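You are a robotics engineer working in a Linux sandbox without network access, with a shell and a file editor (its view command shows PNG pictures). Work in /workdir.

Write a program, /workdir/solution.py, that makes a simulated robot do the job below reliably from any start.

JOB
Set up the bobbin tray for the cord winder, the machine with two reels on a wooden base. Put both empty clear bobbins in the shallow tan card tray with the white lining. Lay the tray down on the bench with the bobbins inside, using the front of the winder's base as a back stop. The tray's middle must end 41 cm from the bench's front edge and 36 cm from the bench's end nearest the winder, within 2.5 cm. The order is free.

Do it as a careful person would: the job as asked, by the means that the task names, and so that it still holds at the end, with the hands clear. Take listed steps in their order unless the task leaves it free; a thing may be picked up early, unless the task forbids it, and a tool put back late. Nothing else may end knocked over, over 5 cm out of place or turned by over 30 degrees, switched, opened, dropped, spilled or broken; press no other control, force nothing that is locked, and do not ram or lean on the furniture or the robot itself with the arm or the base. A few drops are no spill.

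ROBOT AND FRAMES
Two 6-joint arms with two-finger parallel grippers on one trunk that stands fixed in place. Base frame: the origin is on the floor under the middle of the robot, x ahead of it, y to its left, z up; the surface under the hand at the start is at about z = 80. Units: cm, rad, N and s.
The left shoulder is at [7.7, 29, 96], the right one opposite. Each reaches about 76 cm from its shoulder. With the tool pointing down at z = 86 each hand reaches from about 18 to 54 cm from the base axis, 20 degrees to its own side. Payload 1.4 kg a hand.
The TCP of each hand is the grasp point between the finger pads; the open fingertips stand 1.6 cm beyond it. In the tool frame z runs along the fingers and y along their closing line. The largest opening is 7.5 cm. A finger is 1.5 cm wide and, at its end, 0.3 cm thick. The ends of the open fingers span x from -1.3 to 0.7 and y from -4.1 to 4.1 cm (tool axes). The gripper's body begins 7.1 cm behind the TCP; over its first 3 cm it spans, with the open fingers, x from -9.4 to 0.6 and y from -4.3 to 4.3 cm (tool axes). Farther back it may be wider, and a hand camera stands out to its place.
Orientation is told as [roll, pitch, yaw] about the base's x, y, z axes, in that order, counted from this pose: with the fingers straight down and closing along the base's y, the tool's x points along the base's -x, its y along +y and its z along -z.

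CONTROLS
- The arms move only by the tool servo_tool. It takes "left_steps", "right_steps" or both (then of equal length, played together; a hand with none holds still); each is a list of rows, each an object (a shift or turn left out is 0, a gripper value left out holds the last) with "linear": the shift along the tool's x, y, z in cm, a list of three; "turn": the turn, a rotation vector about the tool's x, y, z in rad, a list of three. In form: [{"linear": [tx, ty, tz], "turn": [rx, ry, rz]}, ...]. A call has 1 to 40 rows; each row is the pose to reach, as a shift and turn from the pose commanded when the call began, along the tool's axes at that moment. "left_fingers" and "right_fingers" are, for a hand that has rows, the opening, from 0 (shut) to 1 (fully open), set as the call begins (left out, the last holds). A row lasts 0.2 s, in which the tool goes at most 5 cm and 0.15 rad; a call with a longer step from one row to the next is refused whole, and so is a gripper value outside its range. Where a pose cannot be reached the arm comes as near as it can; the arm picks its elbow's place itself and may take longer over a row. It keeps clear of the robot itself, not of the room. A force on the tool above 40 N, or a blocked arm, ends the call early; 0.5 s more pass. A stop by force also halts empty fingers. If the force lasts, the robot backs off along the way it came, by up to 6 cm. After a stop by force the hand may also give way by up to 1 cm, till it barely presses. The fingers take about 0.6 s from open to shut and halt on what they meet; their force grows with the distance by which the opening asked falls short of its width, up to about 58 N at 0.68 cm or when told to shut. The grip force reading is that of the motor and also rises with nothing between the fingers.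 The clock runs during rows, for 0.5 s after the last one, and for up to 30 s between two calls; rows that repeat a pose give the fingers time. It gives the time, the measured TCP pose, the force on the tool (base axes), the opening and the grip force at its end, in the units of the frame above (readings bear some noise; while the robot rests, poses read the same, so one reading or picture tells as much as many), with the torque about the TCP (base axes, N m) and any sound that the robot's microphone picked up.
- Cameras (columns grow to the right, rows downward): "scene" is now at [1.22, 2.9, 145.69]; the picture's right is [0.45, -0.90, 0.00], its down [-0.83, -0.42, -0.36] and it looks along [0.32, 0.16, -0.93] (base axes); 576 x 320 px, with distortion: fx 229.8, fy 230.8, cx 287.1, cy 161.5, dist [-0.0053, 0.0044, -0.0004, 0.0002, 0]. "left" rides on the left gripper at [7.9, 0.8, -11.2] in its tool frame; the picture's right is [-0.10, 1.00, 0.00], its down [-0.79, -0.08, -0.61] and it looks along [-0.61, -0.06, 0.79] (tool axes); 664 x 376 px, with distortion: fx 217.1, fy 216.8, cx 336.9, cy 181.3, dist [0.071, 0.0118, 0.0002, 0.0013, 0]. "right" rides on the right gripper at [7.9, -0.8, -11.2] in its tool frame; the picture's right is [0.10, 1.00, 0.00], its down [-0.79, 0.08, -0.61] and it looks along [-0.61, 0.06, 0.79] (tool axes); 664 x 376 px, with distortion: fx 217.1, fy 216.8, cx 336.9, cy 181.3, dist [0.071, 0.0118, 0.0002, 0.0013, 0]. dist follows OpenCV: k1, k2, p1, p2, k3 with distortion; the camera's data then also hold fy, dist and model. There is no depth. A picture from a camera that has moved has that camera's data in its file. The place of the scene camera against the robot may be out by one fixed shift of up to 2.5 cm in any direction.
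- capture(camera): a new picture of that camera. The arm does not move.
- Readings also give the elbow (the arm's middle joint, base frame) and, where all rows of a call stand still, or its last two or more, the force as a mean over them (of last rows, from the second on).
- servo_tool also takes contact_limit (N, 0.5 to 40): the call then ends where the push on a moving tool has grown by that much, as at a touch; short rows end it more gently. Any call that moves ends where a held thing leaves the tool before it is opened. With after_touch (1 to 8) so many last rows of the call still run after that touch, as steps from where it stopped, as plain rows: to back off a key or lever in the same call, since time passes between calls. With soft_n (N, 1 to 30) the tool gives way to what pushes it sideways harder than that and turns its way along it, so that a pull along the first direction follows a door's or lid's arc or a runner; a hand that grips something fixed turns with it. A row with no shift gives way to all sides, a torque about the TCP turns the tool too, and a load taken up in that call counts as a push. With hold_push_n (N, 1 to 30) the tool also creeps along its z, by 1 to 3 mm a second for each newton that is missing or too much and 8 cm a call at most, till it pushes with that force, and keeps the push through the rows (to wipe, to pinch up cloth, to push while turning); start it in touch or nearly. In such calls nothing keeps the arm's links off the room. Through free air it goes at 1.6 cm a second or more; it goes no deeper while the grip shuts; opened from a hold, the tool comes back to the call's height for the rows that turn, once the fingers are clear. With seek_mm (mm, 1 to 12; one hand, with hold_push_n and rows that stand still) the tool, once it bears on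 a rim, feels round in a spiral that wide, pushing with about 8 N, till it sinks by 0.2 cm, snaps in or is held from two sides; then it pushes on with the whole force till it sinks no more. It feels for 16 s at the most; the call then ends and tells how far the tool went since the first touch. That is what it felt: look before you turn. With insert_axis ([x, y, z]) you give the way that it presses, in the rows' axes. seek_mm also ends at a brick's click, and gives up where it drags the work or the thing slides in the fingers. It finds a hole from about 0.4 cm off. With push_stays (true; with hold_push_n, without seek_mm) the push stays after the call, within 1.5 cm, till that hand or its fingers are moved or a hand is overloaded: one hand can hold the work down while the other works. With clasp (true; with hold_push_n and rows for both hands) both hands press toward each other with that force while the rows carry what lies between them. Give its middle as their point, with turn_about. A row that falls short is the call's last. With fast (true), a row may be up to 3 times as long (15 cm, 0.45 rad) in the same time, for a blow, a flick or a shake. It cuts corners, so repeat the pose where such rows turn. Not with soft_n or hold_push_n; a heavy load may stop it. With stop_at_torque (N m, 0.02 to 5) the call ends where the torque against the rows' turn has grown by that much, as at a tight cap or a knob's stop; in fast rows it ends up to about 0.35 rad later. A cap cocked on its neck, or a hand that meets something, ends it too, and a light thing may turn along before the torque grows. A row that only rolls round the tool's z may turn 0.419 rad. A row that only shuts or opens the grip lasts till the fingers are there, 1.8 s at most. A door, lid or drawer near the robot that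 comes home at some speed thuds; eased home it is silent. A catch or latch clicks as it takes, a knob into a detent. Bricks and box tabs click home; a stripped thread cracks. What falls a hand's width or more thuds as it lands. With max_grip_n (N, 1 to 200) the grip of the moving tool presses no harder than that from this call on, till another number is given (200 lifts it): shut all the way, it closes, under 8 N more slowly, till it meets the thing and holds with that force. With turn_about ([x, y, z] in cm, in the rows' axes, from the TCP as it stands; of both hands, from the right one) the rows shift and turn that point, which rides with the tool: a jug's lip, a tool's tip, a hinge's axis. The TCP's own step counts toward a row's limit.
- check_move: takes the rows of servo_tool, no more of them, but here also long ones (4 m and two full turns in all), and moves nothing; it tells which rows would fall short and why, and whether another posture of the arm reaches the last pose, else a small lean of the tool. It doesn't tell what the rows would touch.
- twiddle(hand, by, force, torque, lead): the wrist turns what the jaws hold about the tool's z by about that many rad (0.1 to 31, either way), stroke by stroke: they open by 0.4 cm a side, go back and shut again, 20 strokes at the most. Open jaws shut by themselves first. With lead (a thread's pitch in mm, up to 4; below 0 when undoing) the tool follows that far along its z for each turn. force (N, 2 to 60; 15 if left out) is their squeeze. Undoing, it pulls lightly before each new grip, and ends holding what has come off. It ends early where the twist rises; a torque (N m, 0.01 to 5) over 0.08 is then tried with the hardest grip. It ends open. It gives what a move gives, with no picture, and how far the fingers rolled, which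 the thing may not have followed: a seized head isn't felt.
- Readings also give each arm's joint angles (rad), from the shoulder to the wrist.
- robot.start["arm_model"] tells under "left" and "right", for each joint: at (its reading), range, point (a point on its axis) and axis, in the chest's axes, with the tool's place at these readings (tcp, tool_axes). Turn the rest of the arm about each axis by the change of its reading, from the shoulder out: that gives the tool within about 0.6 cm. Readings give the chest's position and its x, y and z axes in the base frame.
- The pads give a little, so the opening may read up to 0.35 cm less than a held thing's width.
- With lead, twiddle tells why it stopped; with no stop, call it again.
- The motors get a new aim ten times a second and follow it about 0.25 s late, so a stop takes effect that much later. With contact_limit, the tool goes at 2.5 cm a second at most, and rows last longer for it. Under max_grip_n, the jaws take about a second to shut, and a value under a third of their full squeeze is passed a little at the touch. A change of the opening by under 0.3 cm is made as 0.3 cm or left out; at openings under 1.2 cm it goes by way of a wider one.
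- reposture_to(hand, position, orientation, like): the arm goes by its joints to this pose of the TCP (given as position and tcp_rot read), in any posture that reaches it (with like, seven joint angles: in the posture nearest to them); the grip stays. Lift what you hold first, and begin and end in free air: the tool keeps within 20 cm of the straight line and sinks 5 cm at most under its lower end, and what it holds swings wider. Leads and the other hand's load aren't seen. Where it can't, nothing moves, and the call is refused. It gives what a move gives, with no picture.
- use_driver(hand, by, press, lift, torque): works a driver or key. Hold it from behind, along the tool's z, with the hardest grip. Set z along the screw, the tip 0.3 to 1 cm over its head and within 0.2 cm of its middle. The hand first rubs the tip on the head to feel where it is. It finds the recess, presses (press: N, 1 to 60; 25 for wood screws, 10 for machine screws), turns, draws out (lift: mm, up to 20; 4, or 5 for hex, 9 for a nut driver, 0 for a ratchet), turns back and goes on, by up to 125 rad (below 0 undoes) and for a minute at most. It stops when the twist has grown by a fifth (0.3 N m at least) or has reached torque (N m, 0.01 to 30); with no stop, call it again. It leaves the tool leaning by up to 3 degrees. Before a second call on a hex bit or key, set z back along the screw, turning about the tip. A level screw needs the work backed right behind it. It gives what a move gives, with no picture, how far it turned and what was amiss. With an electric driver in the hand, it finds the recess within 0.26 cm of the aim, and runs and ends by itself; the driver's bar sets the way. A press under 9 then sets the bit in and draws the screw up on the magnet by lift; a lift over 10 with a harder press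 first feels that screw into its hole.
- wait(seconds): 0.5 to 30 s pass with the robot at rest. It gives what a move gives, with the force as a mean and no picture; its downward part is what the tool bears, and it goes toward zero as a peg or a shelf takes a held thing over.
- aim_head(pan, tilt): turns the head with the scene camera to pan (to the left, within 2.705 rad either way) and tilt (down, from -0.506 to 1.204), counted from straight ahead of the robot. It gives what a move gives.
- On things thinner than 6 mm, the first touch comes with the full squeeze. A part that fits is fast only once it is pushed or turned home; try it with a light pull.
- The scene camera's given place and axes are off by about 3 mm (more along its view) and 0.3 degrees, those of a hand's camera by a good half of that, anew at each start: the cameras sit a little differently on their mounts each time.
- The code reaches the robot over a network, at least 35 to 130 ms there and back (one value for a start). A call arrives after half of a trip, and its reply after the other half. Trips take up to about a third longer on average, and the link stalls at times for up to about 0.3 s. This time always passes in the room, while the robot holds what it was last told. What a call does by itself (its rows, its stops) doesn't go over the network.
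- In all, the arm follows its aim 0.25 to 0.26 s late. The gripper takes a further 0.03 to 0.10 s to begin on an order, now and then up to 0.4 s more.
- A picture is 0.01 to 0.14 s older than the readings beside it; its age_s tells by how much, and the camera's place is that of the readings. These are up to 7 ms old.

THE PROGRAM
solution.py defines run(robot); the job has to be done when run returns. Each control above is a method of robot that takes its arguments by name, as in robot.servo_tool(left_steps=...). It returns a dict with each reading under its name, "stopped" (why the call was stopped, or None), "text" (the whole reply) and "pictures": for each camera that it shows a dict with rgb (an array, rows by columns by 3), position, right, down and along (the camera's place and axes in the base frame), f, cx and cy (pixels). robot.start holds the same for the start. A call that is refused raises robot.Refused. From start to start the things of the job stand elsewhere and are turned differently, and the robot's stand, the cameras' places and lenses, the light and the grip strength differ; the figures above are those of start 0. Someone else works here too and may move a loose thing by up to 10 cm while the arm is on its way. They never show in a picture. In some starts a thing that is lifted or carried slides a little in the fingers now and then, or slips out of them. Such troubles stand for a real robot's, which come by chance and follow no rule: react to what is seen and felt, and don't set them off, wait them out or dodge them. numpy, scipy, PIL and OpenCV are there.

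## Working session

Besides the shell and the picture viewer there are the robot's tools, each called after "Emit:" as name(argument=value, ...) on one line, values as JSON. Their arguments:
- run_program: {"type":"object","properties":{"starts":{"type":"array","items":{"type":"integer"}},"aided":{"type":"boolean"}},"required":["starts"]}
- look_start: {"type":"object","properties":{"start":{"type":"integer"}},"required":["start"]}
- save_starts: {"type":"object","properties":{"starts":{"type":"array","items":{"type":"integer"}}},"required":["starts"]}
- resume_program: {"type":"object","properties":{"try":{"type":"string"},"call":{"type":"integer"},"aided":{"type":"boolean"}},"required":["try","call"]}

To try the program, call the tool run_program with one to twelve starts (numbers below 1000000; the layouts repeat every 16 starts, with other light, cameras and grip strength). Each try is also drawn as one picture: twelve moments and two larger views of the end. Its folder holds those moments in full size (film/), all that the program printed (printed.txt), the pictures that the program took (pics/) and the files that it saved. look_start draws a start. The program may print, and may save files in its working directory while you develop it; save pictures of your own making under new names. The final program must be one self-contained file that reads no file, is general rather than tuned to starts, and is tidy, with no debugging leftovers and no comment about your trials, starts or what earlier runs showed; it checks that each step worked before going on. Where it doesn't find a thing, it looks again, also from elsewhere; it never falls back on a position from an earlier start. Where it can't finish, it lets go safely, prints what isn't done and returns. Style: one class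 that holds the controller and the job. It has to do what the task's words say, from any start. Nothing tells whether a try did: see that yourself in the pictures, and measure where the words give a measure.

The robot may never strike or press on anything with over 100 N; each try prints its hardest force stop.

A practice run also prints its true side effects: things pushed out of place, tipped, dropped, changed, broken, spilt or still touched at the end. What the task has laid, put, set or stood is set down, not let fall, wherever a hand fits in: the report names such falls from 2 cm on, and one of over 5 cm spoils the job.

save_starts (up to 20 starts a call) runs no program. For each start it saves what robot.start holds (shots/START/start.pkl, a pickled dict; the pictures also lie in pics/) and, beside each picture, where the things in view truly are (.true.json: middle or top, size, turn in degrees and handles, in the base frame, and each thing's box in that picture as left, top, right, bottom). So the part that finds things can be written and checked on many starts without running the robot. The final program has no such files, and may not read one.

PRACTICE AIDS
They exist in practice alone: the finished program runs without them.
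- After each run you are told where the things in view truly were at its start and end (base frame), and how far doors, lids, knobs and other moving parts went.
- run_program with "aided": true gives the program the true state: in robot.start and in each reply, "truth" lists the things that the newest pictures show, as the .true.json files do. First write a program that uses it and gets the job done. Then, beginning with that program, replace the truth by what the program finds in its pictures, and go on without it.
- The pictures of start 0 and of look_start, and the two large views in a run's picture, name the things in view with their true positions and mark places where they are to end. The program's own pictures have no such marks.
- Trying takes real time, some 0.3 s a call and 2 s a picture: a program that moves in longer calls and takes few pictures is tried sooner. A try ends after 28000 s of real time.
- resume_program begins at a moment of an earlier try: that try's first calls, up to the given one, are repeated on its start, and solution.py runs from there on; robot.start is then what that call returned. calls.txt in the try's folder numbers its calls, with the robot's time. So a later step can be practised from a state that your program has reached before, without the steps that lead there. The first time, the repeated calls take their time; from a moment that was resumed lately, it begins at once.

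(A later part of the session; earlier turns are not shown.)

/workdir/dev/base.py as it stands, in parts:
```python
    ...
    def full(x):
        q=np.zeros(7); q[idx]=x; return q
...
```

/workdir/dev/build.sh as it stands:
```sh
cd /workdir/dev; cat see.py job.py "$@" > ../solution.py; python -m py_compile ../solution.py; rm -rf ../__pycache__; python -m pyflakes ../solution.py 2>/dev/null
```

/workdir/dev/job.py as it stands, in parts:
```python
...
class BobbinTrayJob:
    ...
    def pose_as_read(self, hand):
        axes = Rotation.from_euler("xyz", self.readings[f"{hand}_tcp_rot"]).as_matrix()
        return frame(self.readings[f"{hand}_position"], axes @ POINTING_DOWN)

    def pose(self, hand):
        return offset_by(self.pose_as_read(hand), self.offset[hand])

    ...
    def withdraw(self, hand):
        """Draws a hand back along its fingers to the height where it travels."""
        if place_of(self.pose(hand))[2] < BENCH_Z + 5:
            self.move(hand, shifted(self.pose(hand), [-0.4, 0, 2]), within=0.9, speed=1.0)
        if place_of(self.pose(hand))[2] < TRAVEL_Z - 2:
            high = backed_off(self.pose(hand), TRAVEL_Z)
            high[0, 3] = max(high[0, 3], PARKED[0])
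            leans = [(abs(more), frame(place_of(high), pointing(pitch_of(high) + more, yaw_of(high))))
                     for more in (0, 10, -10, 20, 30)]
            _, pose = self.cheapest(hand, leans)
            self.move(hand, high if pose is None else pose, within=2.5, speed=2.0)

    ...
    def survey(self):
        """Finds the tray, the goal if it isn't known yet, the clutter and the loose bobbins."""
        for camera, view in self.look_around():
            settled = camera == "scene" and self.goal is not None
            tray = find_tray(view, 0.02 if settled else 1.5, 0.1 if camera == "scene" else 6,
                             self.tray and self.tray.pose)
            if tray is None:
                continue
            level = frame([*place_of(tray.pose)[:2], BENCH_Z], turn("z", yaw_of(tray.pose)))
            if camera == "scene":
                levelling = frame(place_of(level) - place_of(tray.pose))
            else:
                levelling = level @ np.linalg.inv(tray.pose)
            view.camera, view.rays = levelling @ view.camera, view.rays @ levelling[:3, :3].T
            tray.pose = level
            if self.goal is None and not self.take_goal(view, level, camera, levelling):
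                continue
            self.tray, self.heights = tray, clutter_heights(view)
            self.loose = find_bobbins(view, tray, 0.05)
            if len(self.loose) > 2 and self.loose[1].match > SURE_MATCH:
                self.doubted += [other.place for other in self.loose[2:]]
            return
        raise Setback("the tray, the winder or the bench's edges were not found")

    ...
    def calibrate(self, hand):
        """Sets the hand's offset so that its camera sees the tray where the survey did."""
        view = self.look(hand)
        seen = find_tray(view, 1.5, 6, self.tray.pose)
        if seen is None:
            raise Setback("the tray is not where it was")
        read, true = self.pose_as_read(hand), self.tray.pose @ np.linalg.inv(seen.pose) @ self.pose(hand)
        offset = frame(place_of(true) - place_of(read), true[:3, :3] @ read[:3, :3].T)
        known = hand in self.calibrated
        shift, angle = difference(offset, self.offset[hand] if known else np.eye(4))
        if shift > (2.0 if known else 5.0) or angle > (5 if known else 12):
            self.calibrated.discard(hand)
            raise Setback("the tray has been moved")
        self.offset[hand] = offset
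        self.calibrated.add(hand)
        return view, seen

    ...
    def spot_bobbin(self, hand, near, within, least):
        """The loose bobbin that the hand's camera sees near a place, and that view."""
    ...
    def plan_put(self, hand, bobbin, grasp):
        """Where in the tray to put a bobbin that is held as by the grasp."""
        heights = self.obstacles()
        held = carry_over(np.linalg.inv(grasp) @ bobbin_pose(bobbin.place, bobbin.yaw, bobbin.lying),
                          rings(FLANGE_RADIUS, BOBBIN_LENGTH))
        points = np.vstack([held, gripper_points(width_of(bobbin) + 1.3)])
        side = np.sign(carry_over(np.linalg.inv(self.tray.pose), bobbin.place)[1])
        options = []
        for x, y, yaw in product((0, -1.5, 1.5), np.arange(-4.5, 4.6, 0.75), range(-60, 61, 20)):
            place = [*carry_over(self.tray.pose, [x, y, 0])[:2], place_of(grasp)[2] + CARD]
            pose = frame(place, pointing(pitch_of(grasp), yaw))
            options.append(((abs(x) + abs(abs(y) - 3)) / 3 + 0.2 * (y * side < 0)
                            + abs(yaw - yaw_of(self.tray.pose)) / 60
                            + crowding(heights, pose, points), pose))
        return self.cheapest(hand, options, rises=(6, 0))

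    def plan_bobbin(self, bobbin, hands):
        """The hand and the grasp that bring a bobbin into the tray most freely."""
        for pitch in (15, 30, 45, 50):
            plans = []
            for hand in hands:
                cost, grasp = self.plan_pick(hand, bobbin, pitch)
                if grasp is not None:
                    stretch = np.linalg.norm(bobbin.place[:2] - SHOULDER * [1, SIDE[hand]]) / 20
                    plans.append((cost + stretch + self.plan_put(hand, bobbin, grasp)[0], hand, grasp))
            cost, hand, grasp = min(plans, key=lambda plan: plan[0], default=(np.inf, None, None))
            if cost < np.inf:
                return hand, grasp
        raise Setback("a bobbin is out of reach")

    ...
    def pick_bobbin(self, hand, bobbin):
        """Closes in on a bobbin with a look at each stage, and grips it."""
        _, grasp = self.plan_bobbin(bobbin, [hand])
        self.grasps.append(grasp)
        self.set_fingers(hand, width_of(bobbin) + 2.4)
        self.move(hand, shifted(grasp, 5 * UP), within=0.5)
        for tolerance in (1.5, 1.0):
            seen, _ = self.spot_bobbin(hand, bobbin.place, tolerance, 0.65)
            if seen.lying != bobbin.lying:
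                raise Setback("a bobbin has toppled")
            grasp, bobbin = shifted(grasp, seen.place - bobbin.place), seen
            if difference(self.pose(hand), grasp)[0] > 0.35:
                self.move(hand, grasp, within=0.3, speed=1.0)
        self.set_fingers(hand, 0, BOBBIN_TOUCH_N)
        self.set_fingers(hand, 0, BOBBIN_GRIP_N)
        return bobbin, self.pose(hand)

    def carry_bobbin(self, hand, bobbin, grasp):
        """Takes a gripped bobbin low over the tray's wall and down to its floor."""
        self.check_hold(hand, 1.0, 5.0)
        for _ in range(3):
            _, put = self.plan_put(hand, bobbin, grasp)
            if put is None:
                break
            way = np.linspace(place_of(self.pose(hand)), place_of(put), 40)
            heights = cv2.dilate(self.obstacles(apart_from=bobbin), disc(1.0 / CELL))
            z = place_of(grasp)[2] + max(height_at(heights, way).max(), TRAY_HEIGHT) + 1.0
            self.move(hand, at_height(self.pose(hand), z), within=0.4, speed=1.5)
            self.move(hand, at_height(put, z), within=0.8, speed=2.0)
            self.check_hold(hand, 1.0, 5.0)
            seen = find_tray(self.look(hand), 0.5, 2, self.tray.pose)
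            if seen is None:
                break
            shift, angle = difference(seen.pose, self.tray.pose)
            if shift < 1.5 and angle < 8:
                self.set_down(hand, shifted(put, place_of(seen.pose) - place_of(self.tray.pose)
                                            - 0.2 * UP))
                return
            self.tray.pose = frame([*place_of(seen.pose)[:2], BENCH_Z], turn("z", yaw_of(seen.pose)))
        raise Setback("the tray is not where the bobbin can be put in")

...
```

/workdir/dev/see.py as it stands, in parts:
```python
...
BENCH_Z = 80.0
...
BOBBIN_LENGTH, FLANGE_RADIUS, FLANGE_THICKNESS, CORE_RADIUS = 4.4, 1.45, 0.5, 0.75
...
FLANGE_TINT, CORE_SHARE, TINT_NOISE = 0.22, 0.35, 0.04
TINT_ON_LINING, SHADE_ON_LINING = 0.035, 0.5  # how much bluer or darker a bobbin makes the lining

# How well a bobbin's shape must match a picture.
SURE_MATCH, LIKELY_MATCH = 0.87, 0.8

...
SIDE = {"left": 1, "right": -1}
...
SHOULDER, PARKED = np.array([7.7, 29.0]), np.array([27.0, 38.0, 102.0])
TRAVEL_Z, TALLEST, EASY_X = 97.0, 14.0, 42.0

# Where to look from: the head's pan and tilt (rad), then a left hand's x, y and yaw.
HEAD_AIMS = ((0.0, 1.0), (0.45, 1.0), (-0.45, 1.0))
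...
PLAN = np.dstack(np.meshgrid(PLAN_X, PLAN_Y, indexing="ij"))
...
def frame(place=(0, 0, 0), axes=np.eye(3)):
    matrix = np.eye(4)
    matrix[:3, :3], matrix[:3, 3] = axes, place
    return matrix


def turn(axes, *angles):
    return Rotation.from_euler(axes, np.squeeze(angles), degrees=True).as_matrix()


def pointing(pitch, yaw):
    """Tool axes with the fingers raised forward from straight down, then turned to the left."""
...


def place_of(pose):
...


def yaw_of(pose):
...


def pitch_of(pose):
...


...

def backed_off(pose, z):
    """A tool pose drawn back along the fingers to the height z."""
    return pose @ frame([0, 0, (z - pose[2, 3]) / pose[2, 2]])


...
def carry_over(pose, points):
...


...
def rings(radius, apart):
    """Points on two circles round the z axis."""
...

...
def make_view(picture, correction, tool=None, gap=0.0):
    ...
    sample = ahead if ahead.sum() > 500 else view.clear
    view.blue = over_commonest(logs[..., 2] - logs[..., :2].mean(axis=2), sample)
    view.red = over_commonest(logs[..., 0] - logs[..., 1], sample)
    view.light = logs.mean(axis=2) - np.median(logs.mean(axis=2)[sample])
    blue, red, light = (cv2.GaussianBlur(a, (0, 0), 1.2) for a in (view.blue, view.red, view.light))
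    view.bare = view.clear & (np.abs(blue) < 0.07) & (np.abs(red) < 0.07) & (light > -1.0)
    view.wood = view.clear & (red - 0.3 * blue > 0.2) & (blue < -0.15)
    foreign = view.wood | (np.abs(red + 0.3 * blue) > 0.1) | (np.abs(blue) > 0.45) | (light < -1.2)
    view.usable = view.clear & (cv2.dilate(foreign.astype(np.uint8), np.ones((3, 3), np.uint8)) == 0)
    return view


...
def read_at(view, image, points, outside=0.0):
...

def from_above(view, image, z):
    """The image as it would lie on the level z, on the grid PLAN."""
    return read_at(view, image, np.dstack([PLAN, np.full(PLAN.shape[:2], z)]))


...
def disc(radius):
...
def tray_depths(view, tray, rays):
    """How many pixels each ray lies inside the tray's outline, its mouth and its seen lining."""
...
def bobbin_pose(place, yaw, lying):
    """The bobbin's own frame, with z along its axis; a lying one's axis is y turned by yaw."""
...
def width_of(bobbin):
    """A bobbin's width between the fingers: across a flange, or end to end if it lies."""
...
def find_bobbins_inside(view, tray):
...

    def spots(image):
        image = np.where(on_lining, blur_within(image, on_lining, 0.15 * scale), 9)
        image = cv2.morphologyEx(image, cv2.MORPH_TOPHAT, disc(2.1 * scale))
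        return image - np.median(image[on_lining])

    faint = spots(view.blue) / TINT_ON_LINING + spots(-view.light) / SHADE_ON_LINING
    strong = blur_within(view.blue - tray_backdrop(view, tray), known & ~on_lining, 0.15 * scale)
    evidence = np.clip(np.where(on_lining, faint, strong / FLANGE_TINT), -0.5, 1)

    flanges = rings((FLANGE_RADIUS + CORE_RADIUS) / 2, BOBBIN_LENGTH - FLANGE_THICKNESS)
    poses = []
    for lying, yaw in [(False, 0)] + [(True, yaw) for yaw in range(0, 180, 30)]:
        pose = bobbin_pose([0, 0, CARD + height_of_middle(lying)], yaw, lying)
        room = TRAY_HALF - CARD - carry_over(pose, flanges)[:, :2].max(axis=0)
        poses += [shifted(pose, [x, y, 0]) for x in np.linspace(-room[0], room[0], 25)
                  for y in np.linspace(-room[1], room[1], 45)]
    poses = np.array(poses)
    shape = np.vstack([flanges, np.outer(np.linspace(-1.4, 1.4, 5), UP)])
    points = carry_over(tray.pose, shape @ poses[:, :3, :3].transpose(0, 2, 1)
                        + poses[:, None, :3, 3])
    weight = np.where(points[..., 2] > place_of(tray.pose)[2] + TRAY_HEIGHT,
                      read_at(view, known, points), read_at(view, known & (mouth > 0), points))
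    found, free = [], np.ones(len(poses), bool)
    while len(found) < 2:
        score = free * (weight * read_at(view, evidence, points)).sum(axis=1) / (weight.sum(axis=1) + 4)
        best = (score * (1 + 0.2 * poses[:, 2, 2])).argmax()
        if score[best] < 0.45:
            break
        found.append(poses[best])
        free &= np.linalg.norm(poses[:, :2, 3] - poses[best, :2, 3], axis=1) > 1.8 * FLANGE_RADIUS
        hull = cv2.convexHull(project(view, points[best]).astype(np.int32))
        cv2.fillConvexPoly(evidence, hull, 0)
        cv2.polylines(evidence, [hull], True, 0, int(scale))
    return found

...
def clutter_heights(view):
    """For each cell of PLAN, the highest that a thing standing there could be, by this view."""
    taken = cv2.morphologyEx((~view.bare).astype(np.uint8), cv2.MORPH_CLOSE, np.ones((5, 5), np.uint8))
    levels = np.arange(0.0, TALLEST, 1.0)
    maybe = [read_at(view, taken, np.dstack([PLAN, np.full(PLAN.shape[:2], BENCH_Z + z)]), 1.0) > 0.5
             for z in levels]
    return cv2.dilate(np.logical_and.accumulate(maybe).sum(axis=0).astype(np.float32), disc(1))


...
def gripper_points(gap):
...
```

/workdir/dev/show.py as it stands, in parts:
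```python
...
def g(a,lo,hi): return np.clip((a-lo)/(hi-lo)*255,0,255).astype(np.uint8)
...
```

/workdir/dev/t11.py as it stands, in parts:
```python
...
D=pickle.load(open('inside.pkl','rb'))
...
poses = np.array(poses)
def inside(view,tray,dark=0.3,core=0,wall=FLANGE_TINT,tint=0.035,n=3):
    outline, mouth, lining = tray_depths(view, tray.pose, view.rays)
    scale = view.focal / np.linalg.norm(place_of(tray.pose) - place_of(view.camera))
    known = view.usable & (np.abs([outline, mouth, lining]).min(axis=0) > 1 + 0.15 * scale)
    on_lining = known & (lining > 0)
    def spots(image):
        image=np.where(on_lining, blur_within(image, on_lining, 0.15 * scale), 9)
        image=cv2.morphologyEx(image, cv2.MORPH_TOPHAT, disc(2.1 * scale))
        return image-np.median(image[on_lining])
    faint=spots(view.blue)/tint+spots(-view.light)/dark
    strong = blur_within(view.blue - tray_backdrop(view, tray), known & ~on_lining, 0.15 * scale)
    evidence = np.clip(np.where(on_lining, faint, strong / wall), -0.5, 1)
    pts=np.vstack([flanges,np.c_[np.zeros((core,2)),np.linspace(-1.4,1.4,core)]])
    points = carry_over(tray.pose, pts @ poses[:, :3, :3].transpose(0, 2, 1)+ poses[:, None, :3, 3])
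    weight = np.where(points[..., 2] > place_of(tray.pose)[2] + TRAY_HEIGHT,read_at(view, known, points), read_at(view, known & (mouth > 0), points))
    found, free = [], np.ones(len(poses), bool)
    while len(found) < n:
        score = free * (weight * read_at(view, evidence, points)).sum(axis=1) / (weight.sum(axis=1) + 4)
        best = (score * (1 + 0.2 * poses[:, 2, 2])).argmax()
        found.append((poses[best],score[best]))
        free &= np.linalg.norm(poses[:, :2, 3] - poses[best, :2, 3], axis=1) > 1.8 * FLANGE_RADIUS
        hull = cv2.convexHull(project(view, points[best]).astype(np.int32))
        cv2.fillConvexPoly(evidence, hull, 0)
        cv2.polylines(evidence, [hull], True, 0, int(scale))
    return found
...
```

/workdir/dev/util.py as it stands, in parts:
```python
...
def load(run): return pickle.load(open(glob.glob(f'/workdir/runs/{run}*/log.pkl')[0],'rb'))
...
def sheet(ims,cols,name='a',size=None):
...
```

View /workdir/v/a.png

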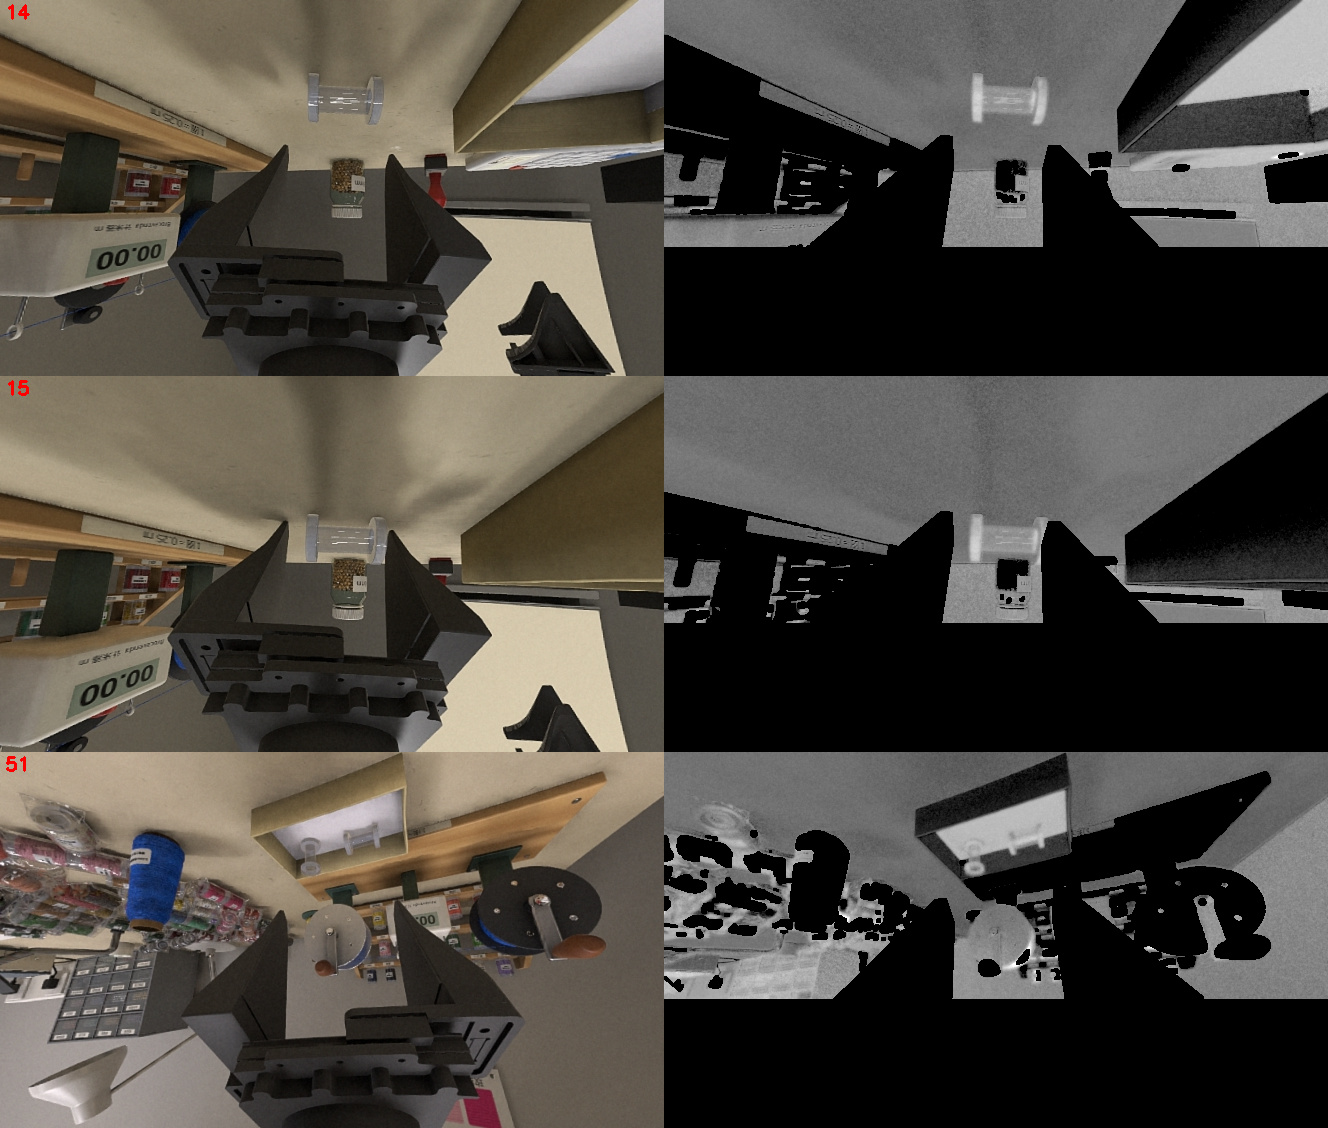

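```bash
cd /workdir/dev; python mkdata.py 011 012 013 014; cat > t12.py <<'E'
from show import *
exec(open('t11.py').read().split('for kw in eval')[0].split("\n",1)[1])
for k,(v,tr,B) in D.items():
    f=inside(v,tr,n=len(B)+1,dark=0.5,core=5)
    s=[x[1] for x in f]
    if (len(B) and min(s[:-1])<0.62) or s[-1]>0.36: print(k,np.round(s,2),[(b[:2].round(1),t) for b,t in B],[place_of(p).round(1) for p,_ in f])
print(len(D))
E
python t12.py
```

```text
111
('006_start1', 83) [0.6  0.11] [(array([-1.6,  3.7]), 0)] [array([-1.6,  3.6,  2.4]), array([3.9, 2.9, 1.7])]
('006_start6', 11) [0.87 0.42] [(array([-0.1, -2.9]), 0)] [array([ 0. , -3. ,  2.4]), array([-2.9, -6.6,  2.4])]
('006_start7', 16) [0.69 0.57 0.13] [(array([-1.4, -4.8]), 0), (array([-0.9,  2.3]), 0)] [array([0. , 2.3, 2.4]), array([-1.3, -4.6,  2.4]), array([ 2.6, -5. ,  1.7])]
('008_start1', 16) [0.73 0.59 0.15] [(array([-0.2, -2.9]), 0), (array([-0.8,  2.5]), 0)] [array([ 0.3, -3. ,  2.4]), array([-0.3,  2.7,  2.4]), array([-2.5, -0.3,  1.7])]
('008_start8', 20) [0.64 0.6  0.19] [(array([-0.1, -3.2]), 0), (array([-0.2,  2.7]), 0)] [array([0. , 2.7, 2.4]), array([ 0. , -3.3,  2.4]), array([ 1.3, -1. ,  2.4])]
('008_start8', 31) [0.66 0.62 0.27] [(array([-0.1, -3.2]), 0), (array([-0.2,  2.7]), 0)] [array([ 0. , -3.3,  2.4]), array([-0.3,  2.7,  2.4]), array([-2.3, -6. ,  1.7])]
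('011_start12', 20) [0.76 0.61 0.1 ] [(array([-0.6, -2.9]), 0), (array([-2.3,  4. ]), 0)] [array([ 0. , -3. ,  2.4]), array([-1.3,  4. ,  2.4]), array([ 2.6, -3.5,  1.7])]
('013_start10', 33) [0.69 0.41 0.24] [(array([-0.2, -3.1]), 0), (array([-3.5,  2.7]), 90)] [array([ 0.3, -3.3,  2.4]), array([-3.2,  2.6,  1.7]), array([-3.2, -2.3,  1.7])]
('013_start11', 24) [0.58 0.55 0.17] [(array([ 3.2, -3.1]), 90), (array([3.4, 4.2]), 0)] [array([3.6, 4.3, 2.4]), array([ 3.9, -3.2,  1.7]), array([3.6, 1.2, 1.7])]
('014_start14', 15) [0.56 0.13] [(array([2.3, 5.4]), 90)] [array([2.6, 5.3, 1.7]), array([-2.6, -5.3,  1.7])]
('014_start14', 22) [0.82 0.55 0.13] [(array([ 0., -3.]), 90), (array([2.3, 5.4]), 90)] [array([ 0. , -2.9,  1.7]), array([2.6, 5.6, 1.7]), array([-2.3, -5.9,  1.7])]
('014_start14', 25) [0.63 0.46 0.14] [(array([ 1.3, -3.1]), 90), (array([1.8, 5.4]), 90)] [array([ 1.6, -3.2,  1.7]), array([1.5, 5.6, 1.7]), array([-3.6, -6.6,  2.4])]
('014_start15', 51) [0.7  0.43 0.12] [(array([ 2.3, -4.6]), 0), (array([2.6, 3. ]), 90)] [array([ 2.3, -4.6,  2.4]), array([3.3, 2.9, 1.7]), array([ 1.6, -0.3,  2.4])]
('014_start15', 61) [0.74 0.46 0.09] [(array([ 2.3, -4.6]), 0), (array([2.6, 3. ]), 90)] [array([ 2.6, -4.6,  2.4]), array([2.9, 2.9, 1.7]), array([-2.9,  7.3,  2.4])]
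('014_start15', 64) [0.69 0.41 0.11] [(array([ 2.3, -4.6]), 0), (array([2.6, 3. ]), 90)] [array([ 2.3, -4.6,  2.4]), array([3.3, 2.9, 1.7]), array([1.3, 0. , 2.4])]
111
```

```bash
cd /workdir/dev; sed -i 's/def inside(view,tray,dark=0.3,core=0,wall=FLANGE_TINT,tint=0.035,n=3):/def inside(view,tray,dark=0.5,core=5,wall=FLANGE_TINT,tint=0.035,n=3,k=4,lo=-0.5,top=2.1):/; s/(weight.sum(axis=1) + 4)/(weight.sum(axis=1) + k)/; s/strong \/ wall), -0.5, 1)/strong \/ wall), lo, 1)/; s/disc(2.1 \* scale)/disc(top * scale)/' t11.py; time python t11.py "[{},{'core':12},{'wall':0.15},{'wall':0.15,'core':10},{'tint':0.025},{'dark':0.35},{'k':2},{'top':1.5}]"
```

```text
{} true [0.41 0.41 0.43 0.46 0.46 0.55] false [0.42 0.32 0.31 0.3  0.27 0.27] err [2.68 1.17 1.16 1.15 0.97]
{'core': 12} true [0.41 0.42 0.43 0.48 0.51 0.54] false [0.5  0.41 0.38 0.37 0.28 0.28] err [2.68 1.3  1.17 1.16 1.15]
{'wall': 0.15} true [0.41 0.45 0.46 0.48 0.49 0.55] false [0.45 0.37 0.32 0.32 0.3  0.29] err [2.68 1.3  1.3  1.17 1.16]
{'wall': 0.15, 'core': 10} true [0.41 0.48 0.5  0.52 0.54 0.56] false [0.49 0.39 0.37 0.36 0.36 0.29] err [2.68 1.3  1.3  1.3  1.17]
{'tint': 0.025} true [0.41 0.43 0.46 0.46 0.47 0.54] false [0.51 0.42 0.41 0.35 0.35 0.34] err [2.68 1.16 1.15 0.97 0.9 ]
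{'dark': 0.35} true [0.44 0.45 0.5  0.5  0.5  0.51] false [0.5  0.44 0.38 0.34 0.33 0.31] err [2.81 2.68 1.28 1.15 0.97]
{'k': 2} true [0.45 0.47 0.49 0.5  0.51 0.59] false [0.51 0.45 0.37 0.36 0.33 0.32] err [2.81 2.68 1.16 1.15 0.97]
{'top': 1.5} true [0.4  0.41 0.43 0.45 0.45 0.47] false [0.3  0.27 0.25 0.24 0.21 0.21] err [2.68 1.17 0.97 0.84 0.84]
real	1m24.388s
user	1m11.088s
sys	0m13.489s
```

```bash
cd /workdir/dev; cat > t13.py <<'E'
from show import *
D=pickle.load(open('inside.pkl','rb')); ims=[]
for k in eval(sys.argv[1]):
    v,tr,B=D[k]
    l=v.light-np.median(v.light[tray_depths(v,tr.pose,v.rays)[2]>0])
    ims+=[lab(cv2.resize(v.rgb[:,:,::-1].copy(),(440,290)),f"{k[0][2:]}"),cv2.resize(g(l,-.6,.3),(440,290)),cv2.resize(g(v.blue,.1,.35),(440,290))]
sheet(ims,3,'a',(440,290))
E
python t13.py "[('006_start6',11),('014_start15',51),('014_start14',25)]"
```

```text
(no output)
```

View /workdir/v/a.png

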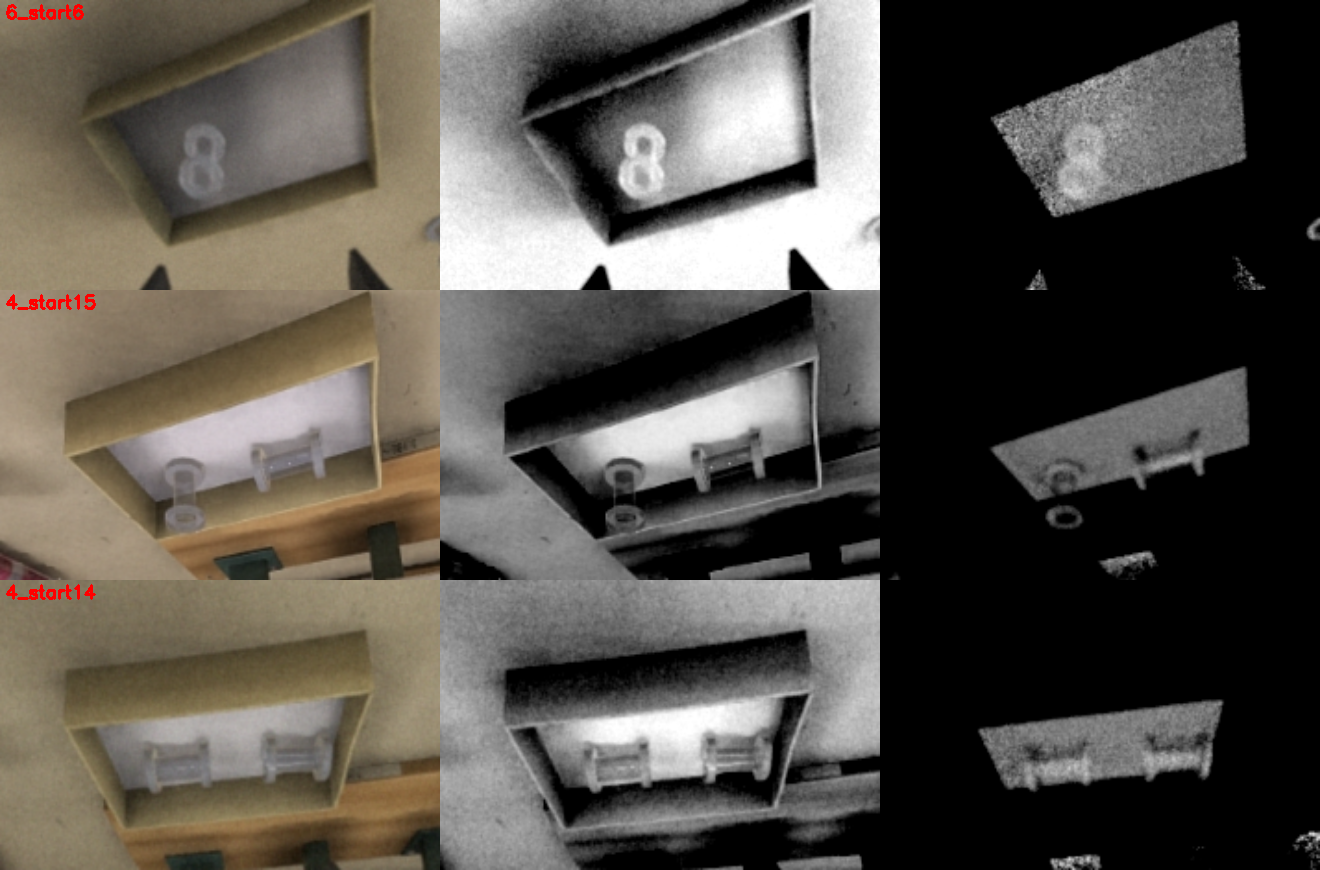

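```bash
cd /workdir/dev; time python t11.py "[{'top':1.5,'wall':0.15,'core':10},{'top':1.5,'wall':0.15},{'top':1.2,'wall':0.15,'core':8},{'top':1.5,'wall':0.15,'dark':0.35,'core':8},{'top':1.2,'wall':0.15,'dark':0.35,'core':8,'tint':0.03}]"
```

```text
{'top': 1.5, 'wall': 0.15, 'core': 10} true [0.4  0.48 0.5  0.51 0.51 0.52] false [0.47 0.43 0.36 0.35 0.28 0.27] err [2.68 2.13 1.68 1.3  1.3 ]
{'top': 1.5, 'wall': 0.15} true [0.4  0.45 0.45 0.46 0.47 0.5 ] false [0.31 0.29 0.27 0.24 0.23 0.23] err [2.68 1.3  1.3  1.17 0.97]
{'top': 1.2, 'wall': 0.15, 'core': 8} true [0.39 0.45 0.45 0.45 0.46 0.46] false [0.33 0.32 0.29 0.27 0.27 0.25] err [2.03 1.68 1.3  1.3  1.3 ]
{'top': 1.5, 'wall': 0.15, 'dark': 0.35, 'core': 8} true [0.48 0.48 0.49 0.53 0.53 0.54] false [0.45 0.42 0.34 0.32 0.28 0.27] err [2.68 2.13 1.68 1.3  1.3 ]
{'top': 1.2, 'wall': 0.15, 'dark': 0.35, 'core': 8, 'tint': 0.03} true [0.47 0.48 0.49 0.51 0.52 0.53] false [0.37 0.35 0.3  0.29 0.27 0.27] err [2.03 1.68 1.3  1.3  1.15]
real	0m57.094s
user	0m46.856s
sys	0m10.433s
```

```bash
cd /workdir/dev
python - <<'E'
s=open('see.py').read()
def rep(a,b):
    global s
    assert s.count(a)==1,(a,s.count(a)); s=s.replace(a,b)
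rep("disc(2.1 * scale)","disc(1.5 * scale)")
rep("strong / FLANGE_TINT), -0.5, 1)","strong / TINT_ON_CARD), -0.5, 1)")
rep("TINT_ON_LINING, SHADE_ON_LINING = 0.035, 0.5  # how much bluer or darker a bobbin makes the lining\n",
    "# How much bluer a bobbin makes the card and the lining, and how much darker the lining.\nTINT_ON_CARD, TINT_ON_LINING, SHADE_ON_LINING = 0.15, 0.035, 0.5\n")
rep("""        score = free * (weight * read_at(view, evidence, points)).sum(axis=1) / (weight.sum(axis=1) + 4)
""","""        support = (weight * read_at(view, evidence, points)).sum(axis=1)
        score = free * support / (weight.sum(axis=1) + 4)
""")
rep("score[best] < 0.45","score[best] < INSIDE_MATCH")
rep("SURE_MATCH, LIKELY_MATCH = 0.87, 0.8","SURE_MATCH, LIKELY_MATCH, INSIDE_MATCH = 0.87, 0.8, 0.38")
rep("""    view.usable = view.clear & (cv2.dilate(foreign.astype(np.uint8), np.ones((3, 3), np.uint8)) == 0)
""","""    view.usable = view.clear & ~maximum_filter(foreign, 3)
""")
rep("""    taken = cv2.morphologyEx((~view.bare).astype(np.uint8), cv2.MORPH_CLOSE, np.ones((5, 5), np.uint8))
    levels = np.arange(0.0, TALLEST, 1.0)
    maybe = [read_at(view, taken, np.dstack([PLAN, np.full(PLAN.shape[:2], BENCH_Z + z)]), 1.0) > 0.5
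             for z in levels]
""","""    taken = cv2.morphologyEx(np.uint8(~view.bare), cv2.MORPH_CLOSE, np.ones((5, 5), np.uint8))
    maybe = [from_above(view, taken, BENCH_Z + z, 1.0) > 0.5 for z in np.arange(TALLEST)]
""")
rep("""def from_above(view, image, z):
    \"\"\"The image as it would lie on the level z, on the grid PLAN.\"\"\"
    return read_at(view, image, np.dstack([PLAN, np.full(PLAN.shape[:2], z)]))
""","""def from_above(view, image, z, outside=0.0):
    \"\"\"The image as it would lie on the level z, on the grid PLAN.\"\"\"
    return read_at(view, image, np.dstack([PLAN, np.full(PLAN.shape[:2], z)]), outside)
""")
open('see.py','w').write(s)

s=open('job.py').read()
rep("""            leans = [(abs(more), frame(place_of(high), pointing(pitch_of(high) + more, yaw_of(high))))
                     for more in (0, 10, -10, 20, 30)]
""","""            pitch, yaw = pitch_of(high), yaw_of(high)
            leans = [(abs(more), frame(place_of(high), pointing(pitch + more, yaw)))
                     for more in (0, 10, -10, 20, 30)]
""")
rep("""        read, true = self.pose_as_read(hand), self.tray.pose @ np.linalg.inv(seen.pose) @ self.pose(hand)
""","""        read = self.pose_as_read(hand)
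        true = self.tray.pose @ np.linalg.inv(seen.pose) @ self.pose(hand)
""")
rep("""        held = carry_over(np.linalg.inv(grasp) @ bobbin_pose(bobbin.place, bobbin.yaw, bobbin.lying),
                          rings(FLANGE_RADIUS, BOBBIN_LENGTH))
        points = np.vstack([held, gripper_points(width_of(bobbin) + 1.3)])
""","""        held = np.linalg.inv(grasp) @ bobbin_pose(bobbin.place, bobbin.yaw, bobbin.lying)
        points = np.vstack([carry_over(held, rings(FLANGE_RADIUS, BOBBIN_LENGTH)),
                            gripper_points(width_of(bobbin) + 1.3)])
""")
rep("""                    stretch = np.linalg.norm(bobbin.place[:2] - SHOULDER * [1, SIDE[hand]]) / 20
                    plans.append((cost + stretch + self.plan_put(hand, bobbin, grasp)[0], hand, grasp))
""","""                    cost += np.linalg.norm(bobbin.place[:2] - SHOULDER * [1, SIDE[hand]]) / 20
                    plans.append((cost + self.plan_put(hand, bobbin, grasp)[0], hand, grasp))
""")
rep("""            self.tray.pose = frame([*place_of(seen.pose)[:2], BENCH_Z], turn("z", yaw_of(seen.pose)))
""","""            self.tray.pose = on_bench(seen.pose)
""")
rep("""            level = frame([*place_of(tray.pose)[:2], BENCH_Z], turn("z", yaw_of(tray.pose)))
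""","""            level = on_bench(tray.pose)
""")
rep("""        for tolerance in (1.5, 1.0):
            seen, _ = self.spot_bobbin(hand, bobbin.place, tolerance, 0.65)
""","""        for tolerance in (1.5, 1.0) if pitch_of(grasp) < FLAT_PITCH else (1.5,):
            seen, _ = self.spot_bobbin(hand, bobbin.place, tolerance, 0.62)
""")
open('job.py','w').write(s)
s=open('see.py').read()
rep("""def backed_off(pose, z):""","""def on_bench(pose):
    return frame([*place_of(pose)[:2], BENCH_Z], turn("z", yaw_of(pose)))


def backed_off(pose, z):""")
rep("TRAVEL_Z, TALLEST, EASY_X = 97.0, 14.0, 42.0\n","TRAVEL_Z, TALLEST, EASY_X = 97.0, 14.0, 42.0\nFLAT_PITCH = 40  # from here on the camera of a hand at the bench is too low to see things on it\n")
open('see.py','w').write(s)
E
sh build.sh hook.py; awk 'length>100{print FILENAME": "FNR": "length}' see.py job.py
```

```text
(no output)
```

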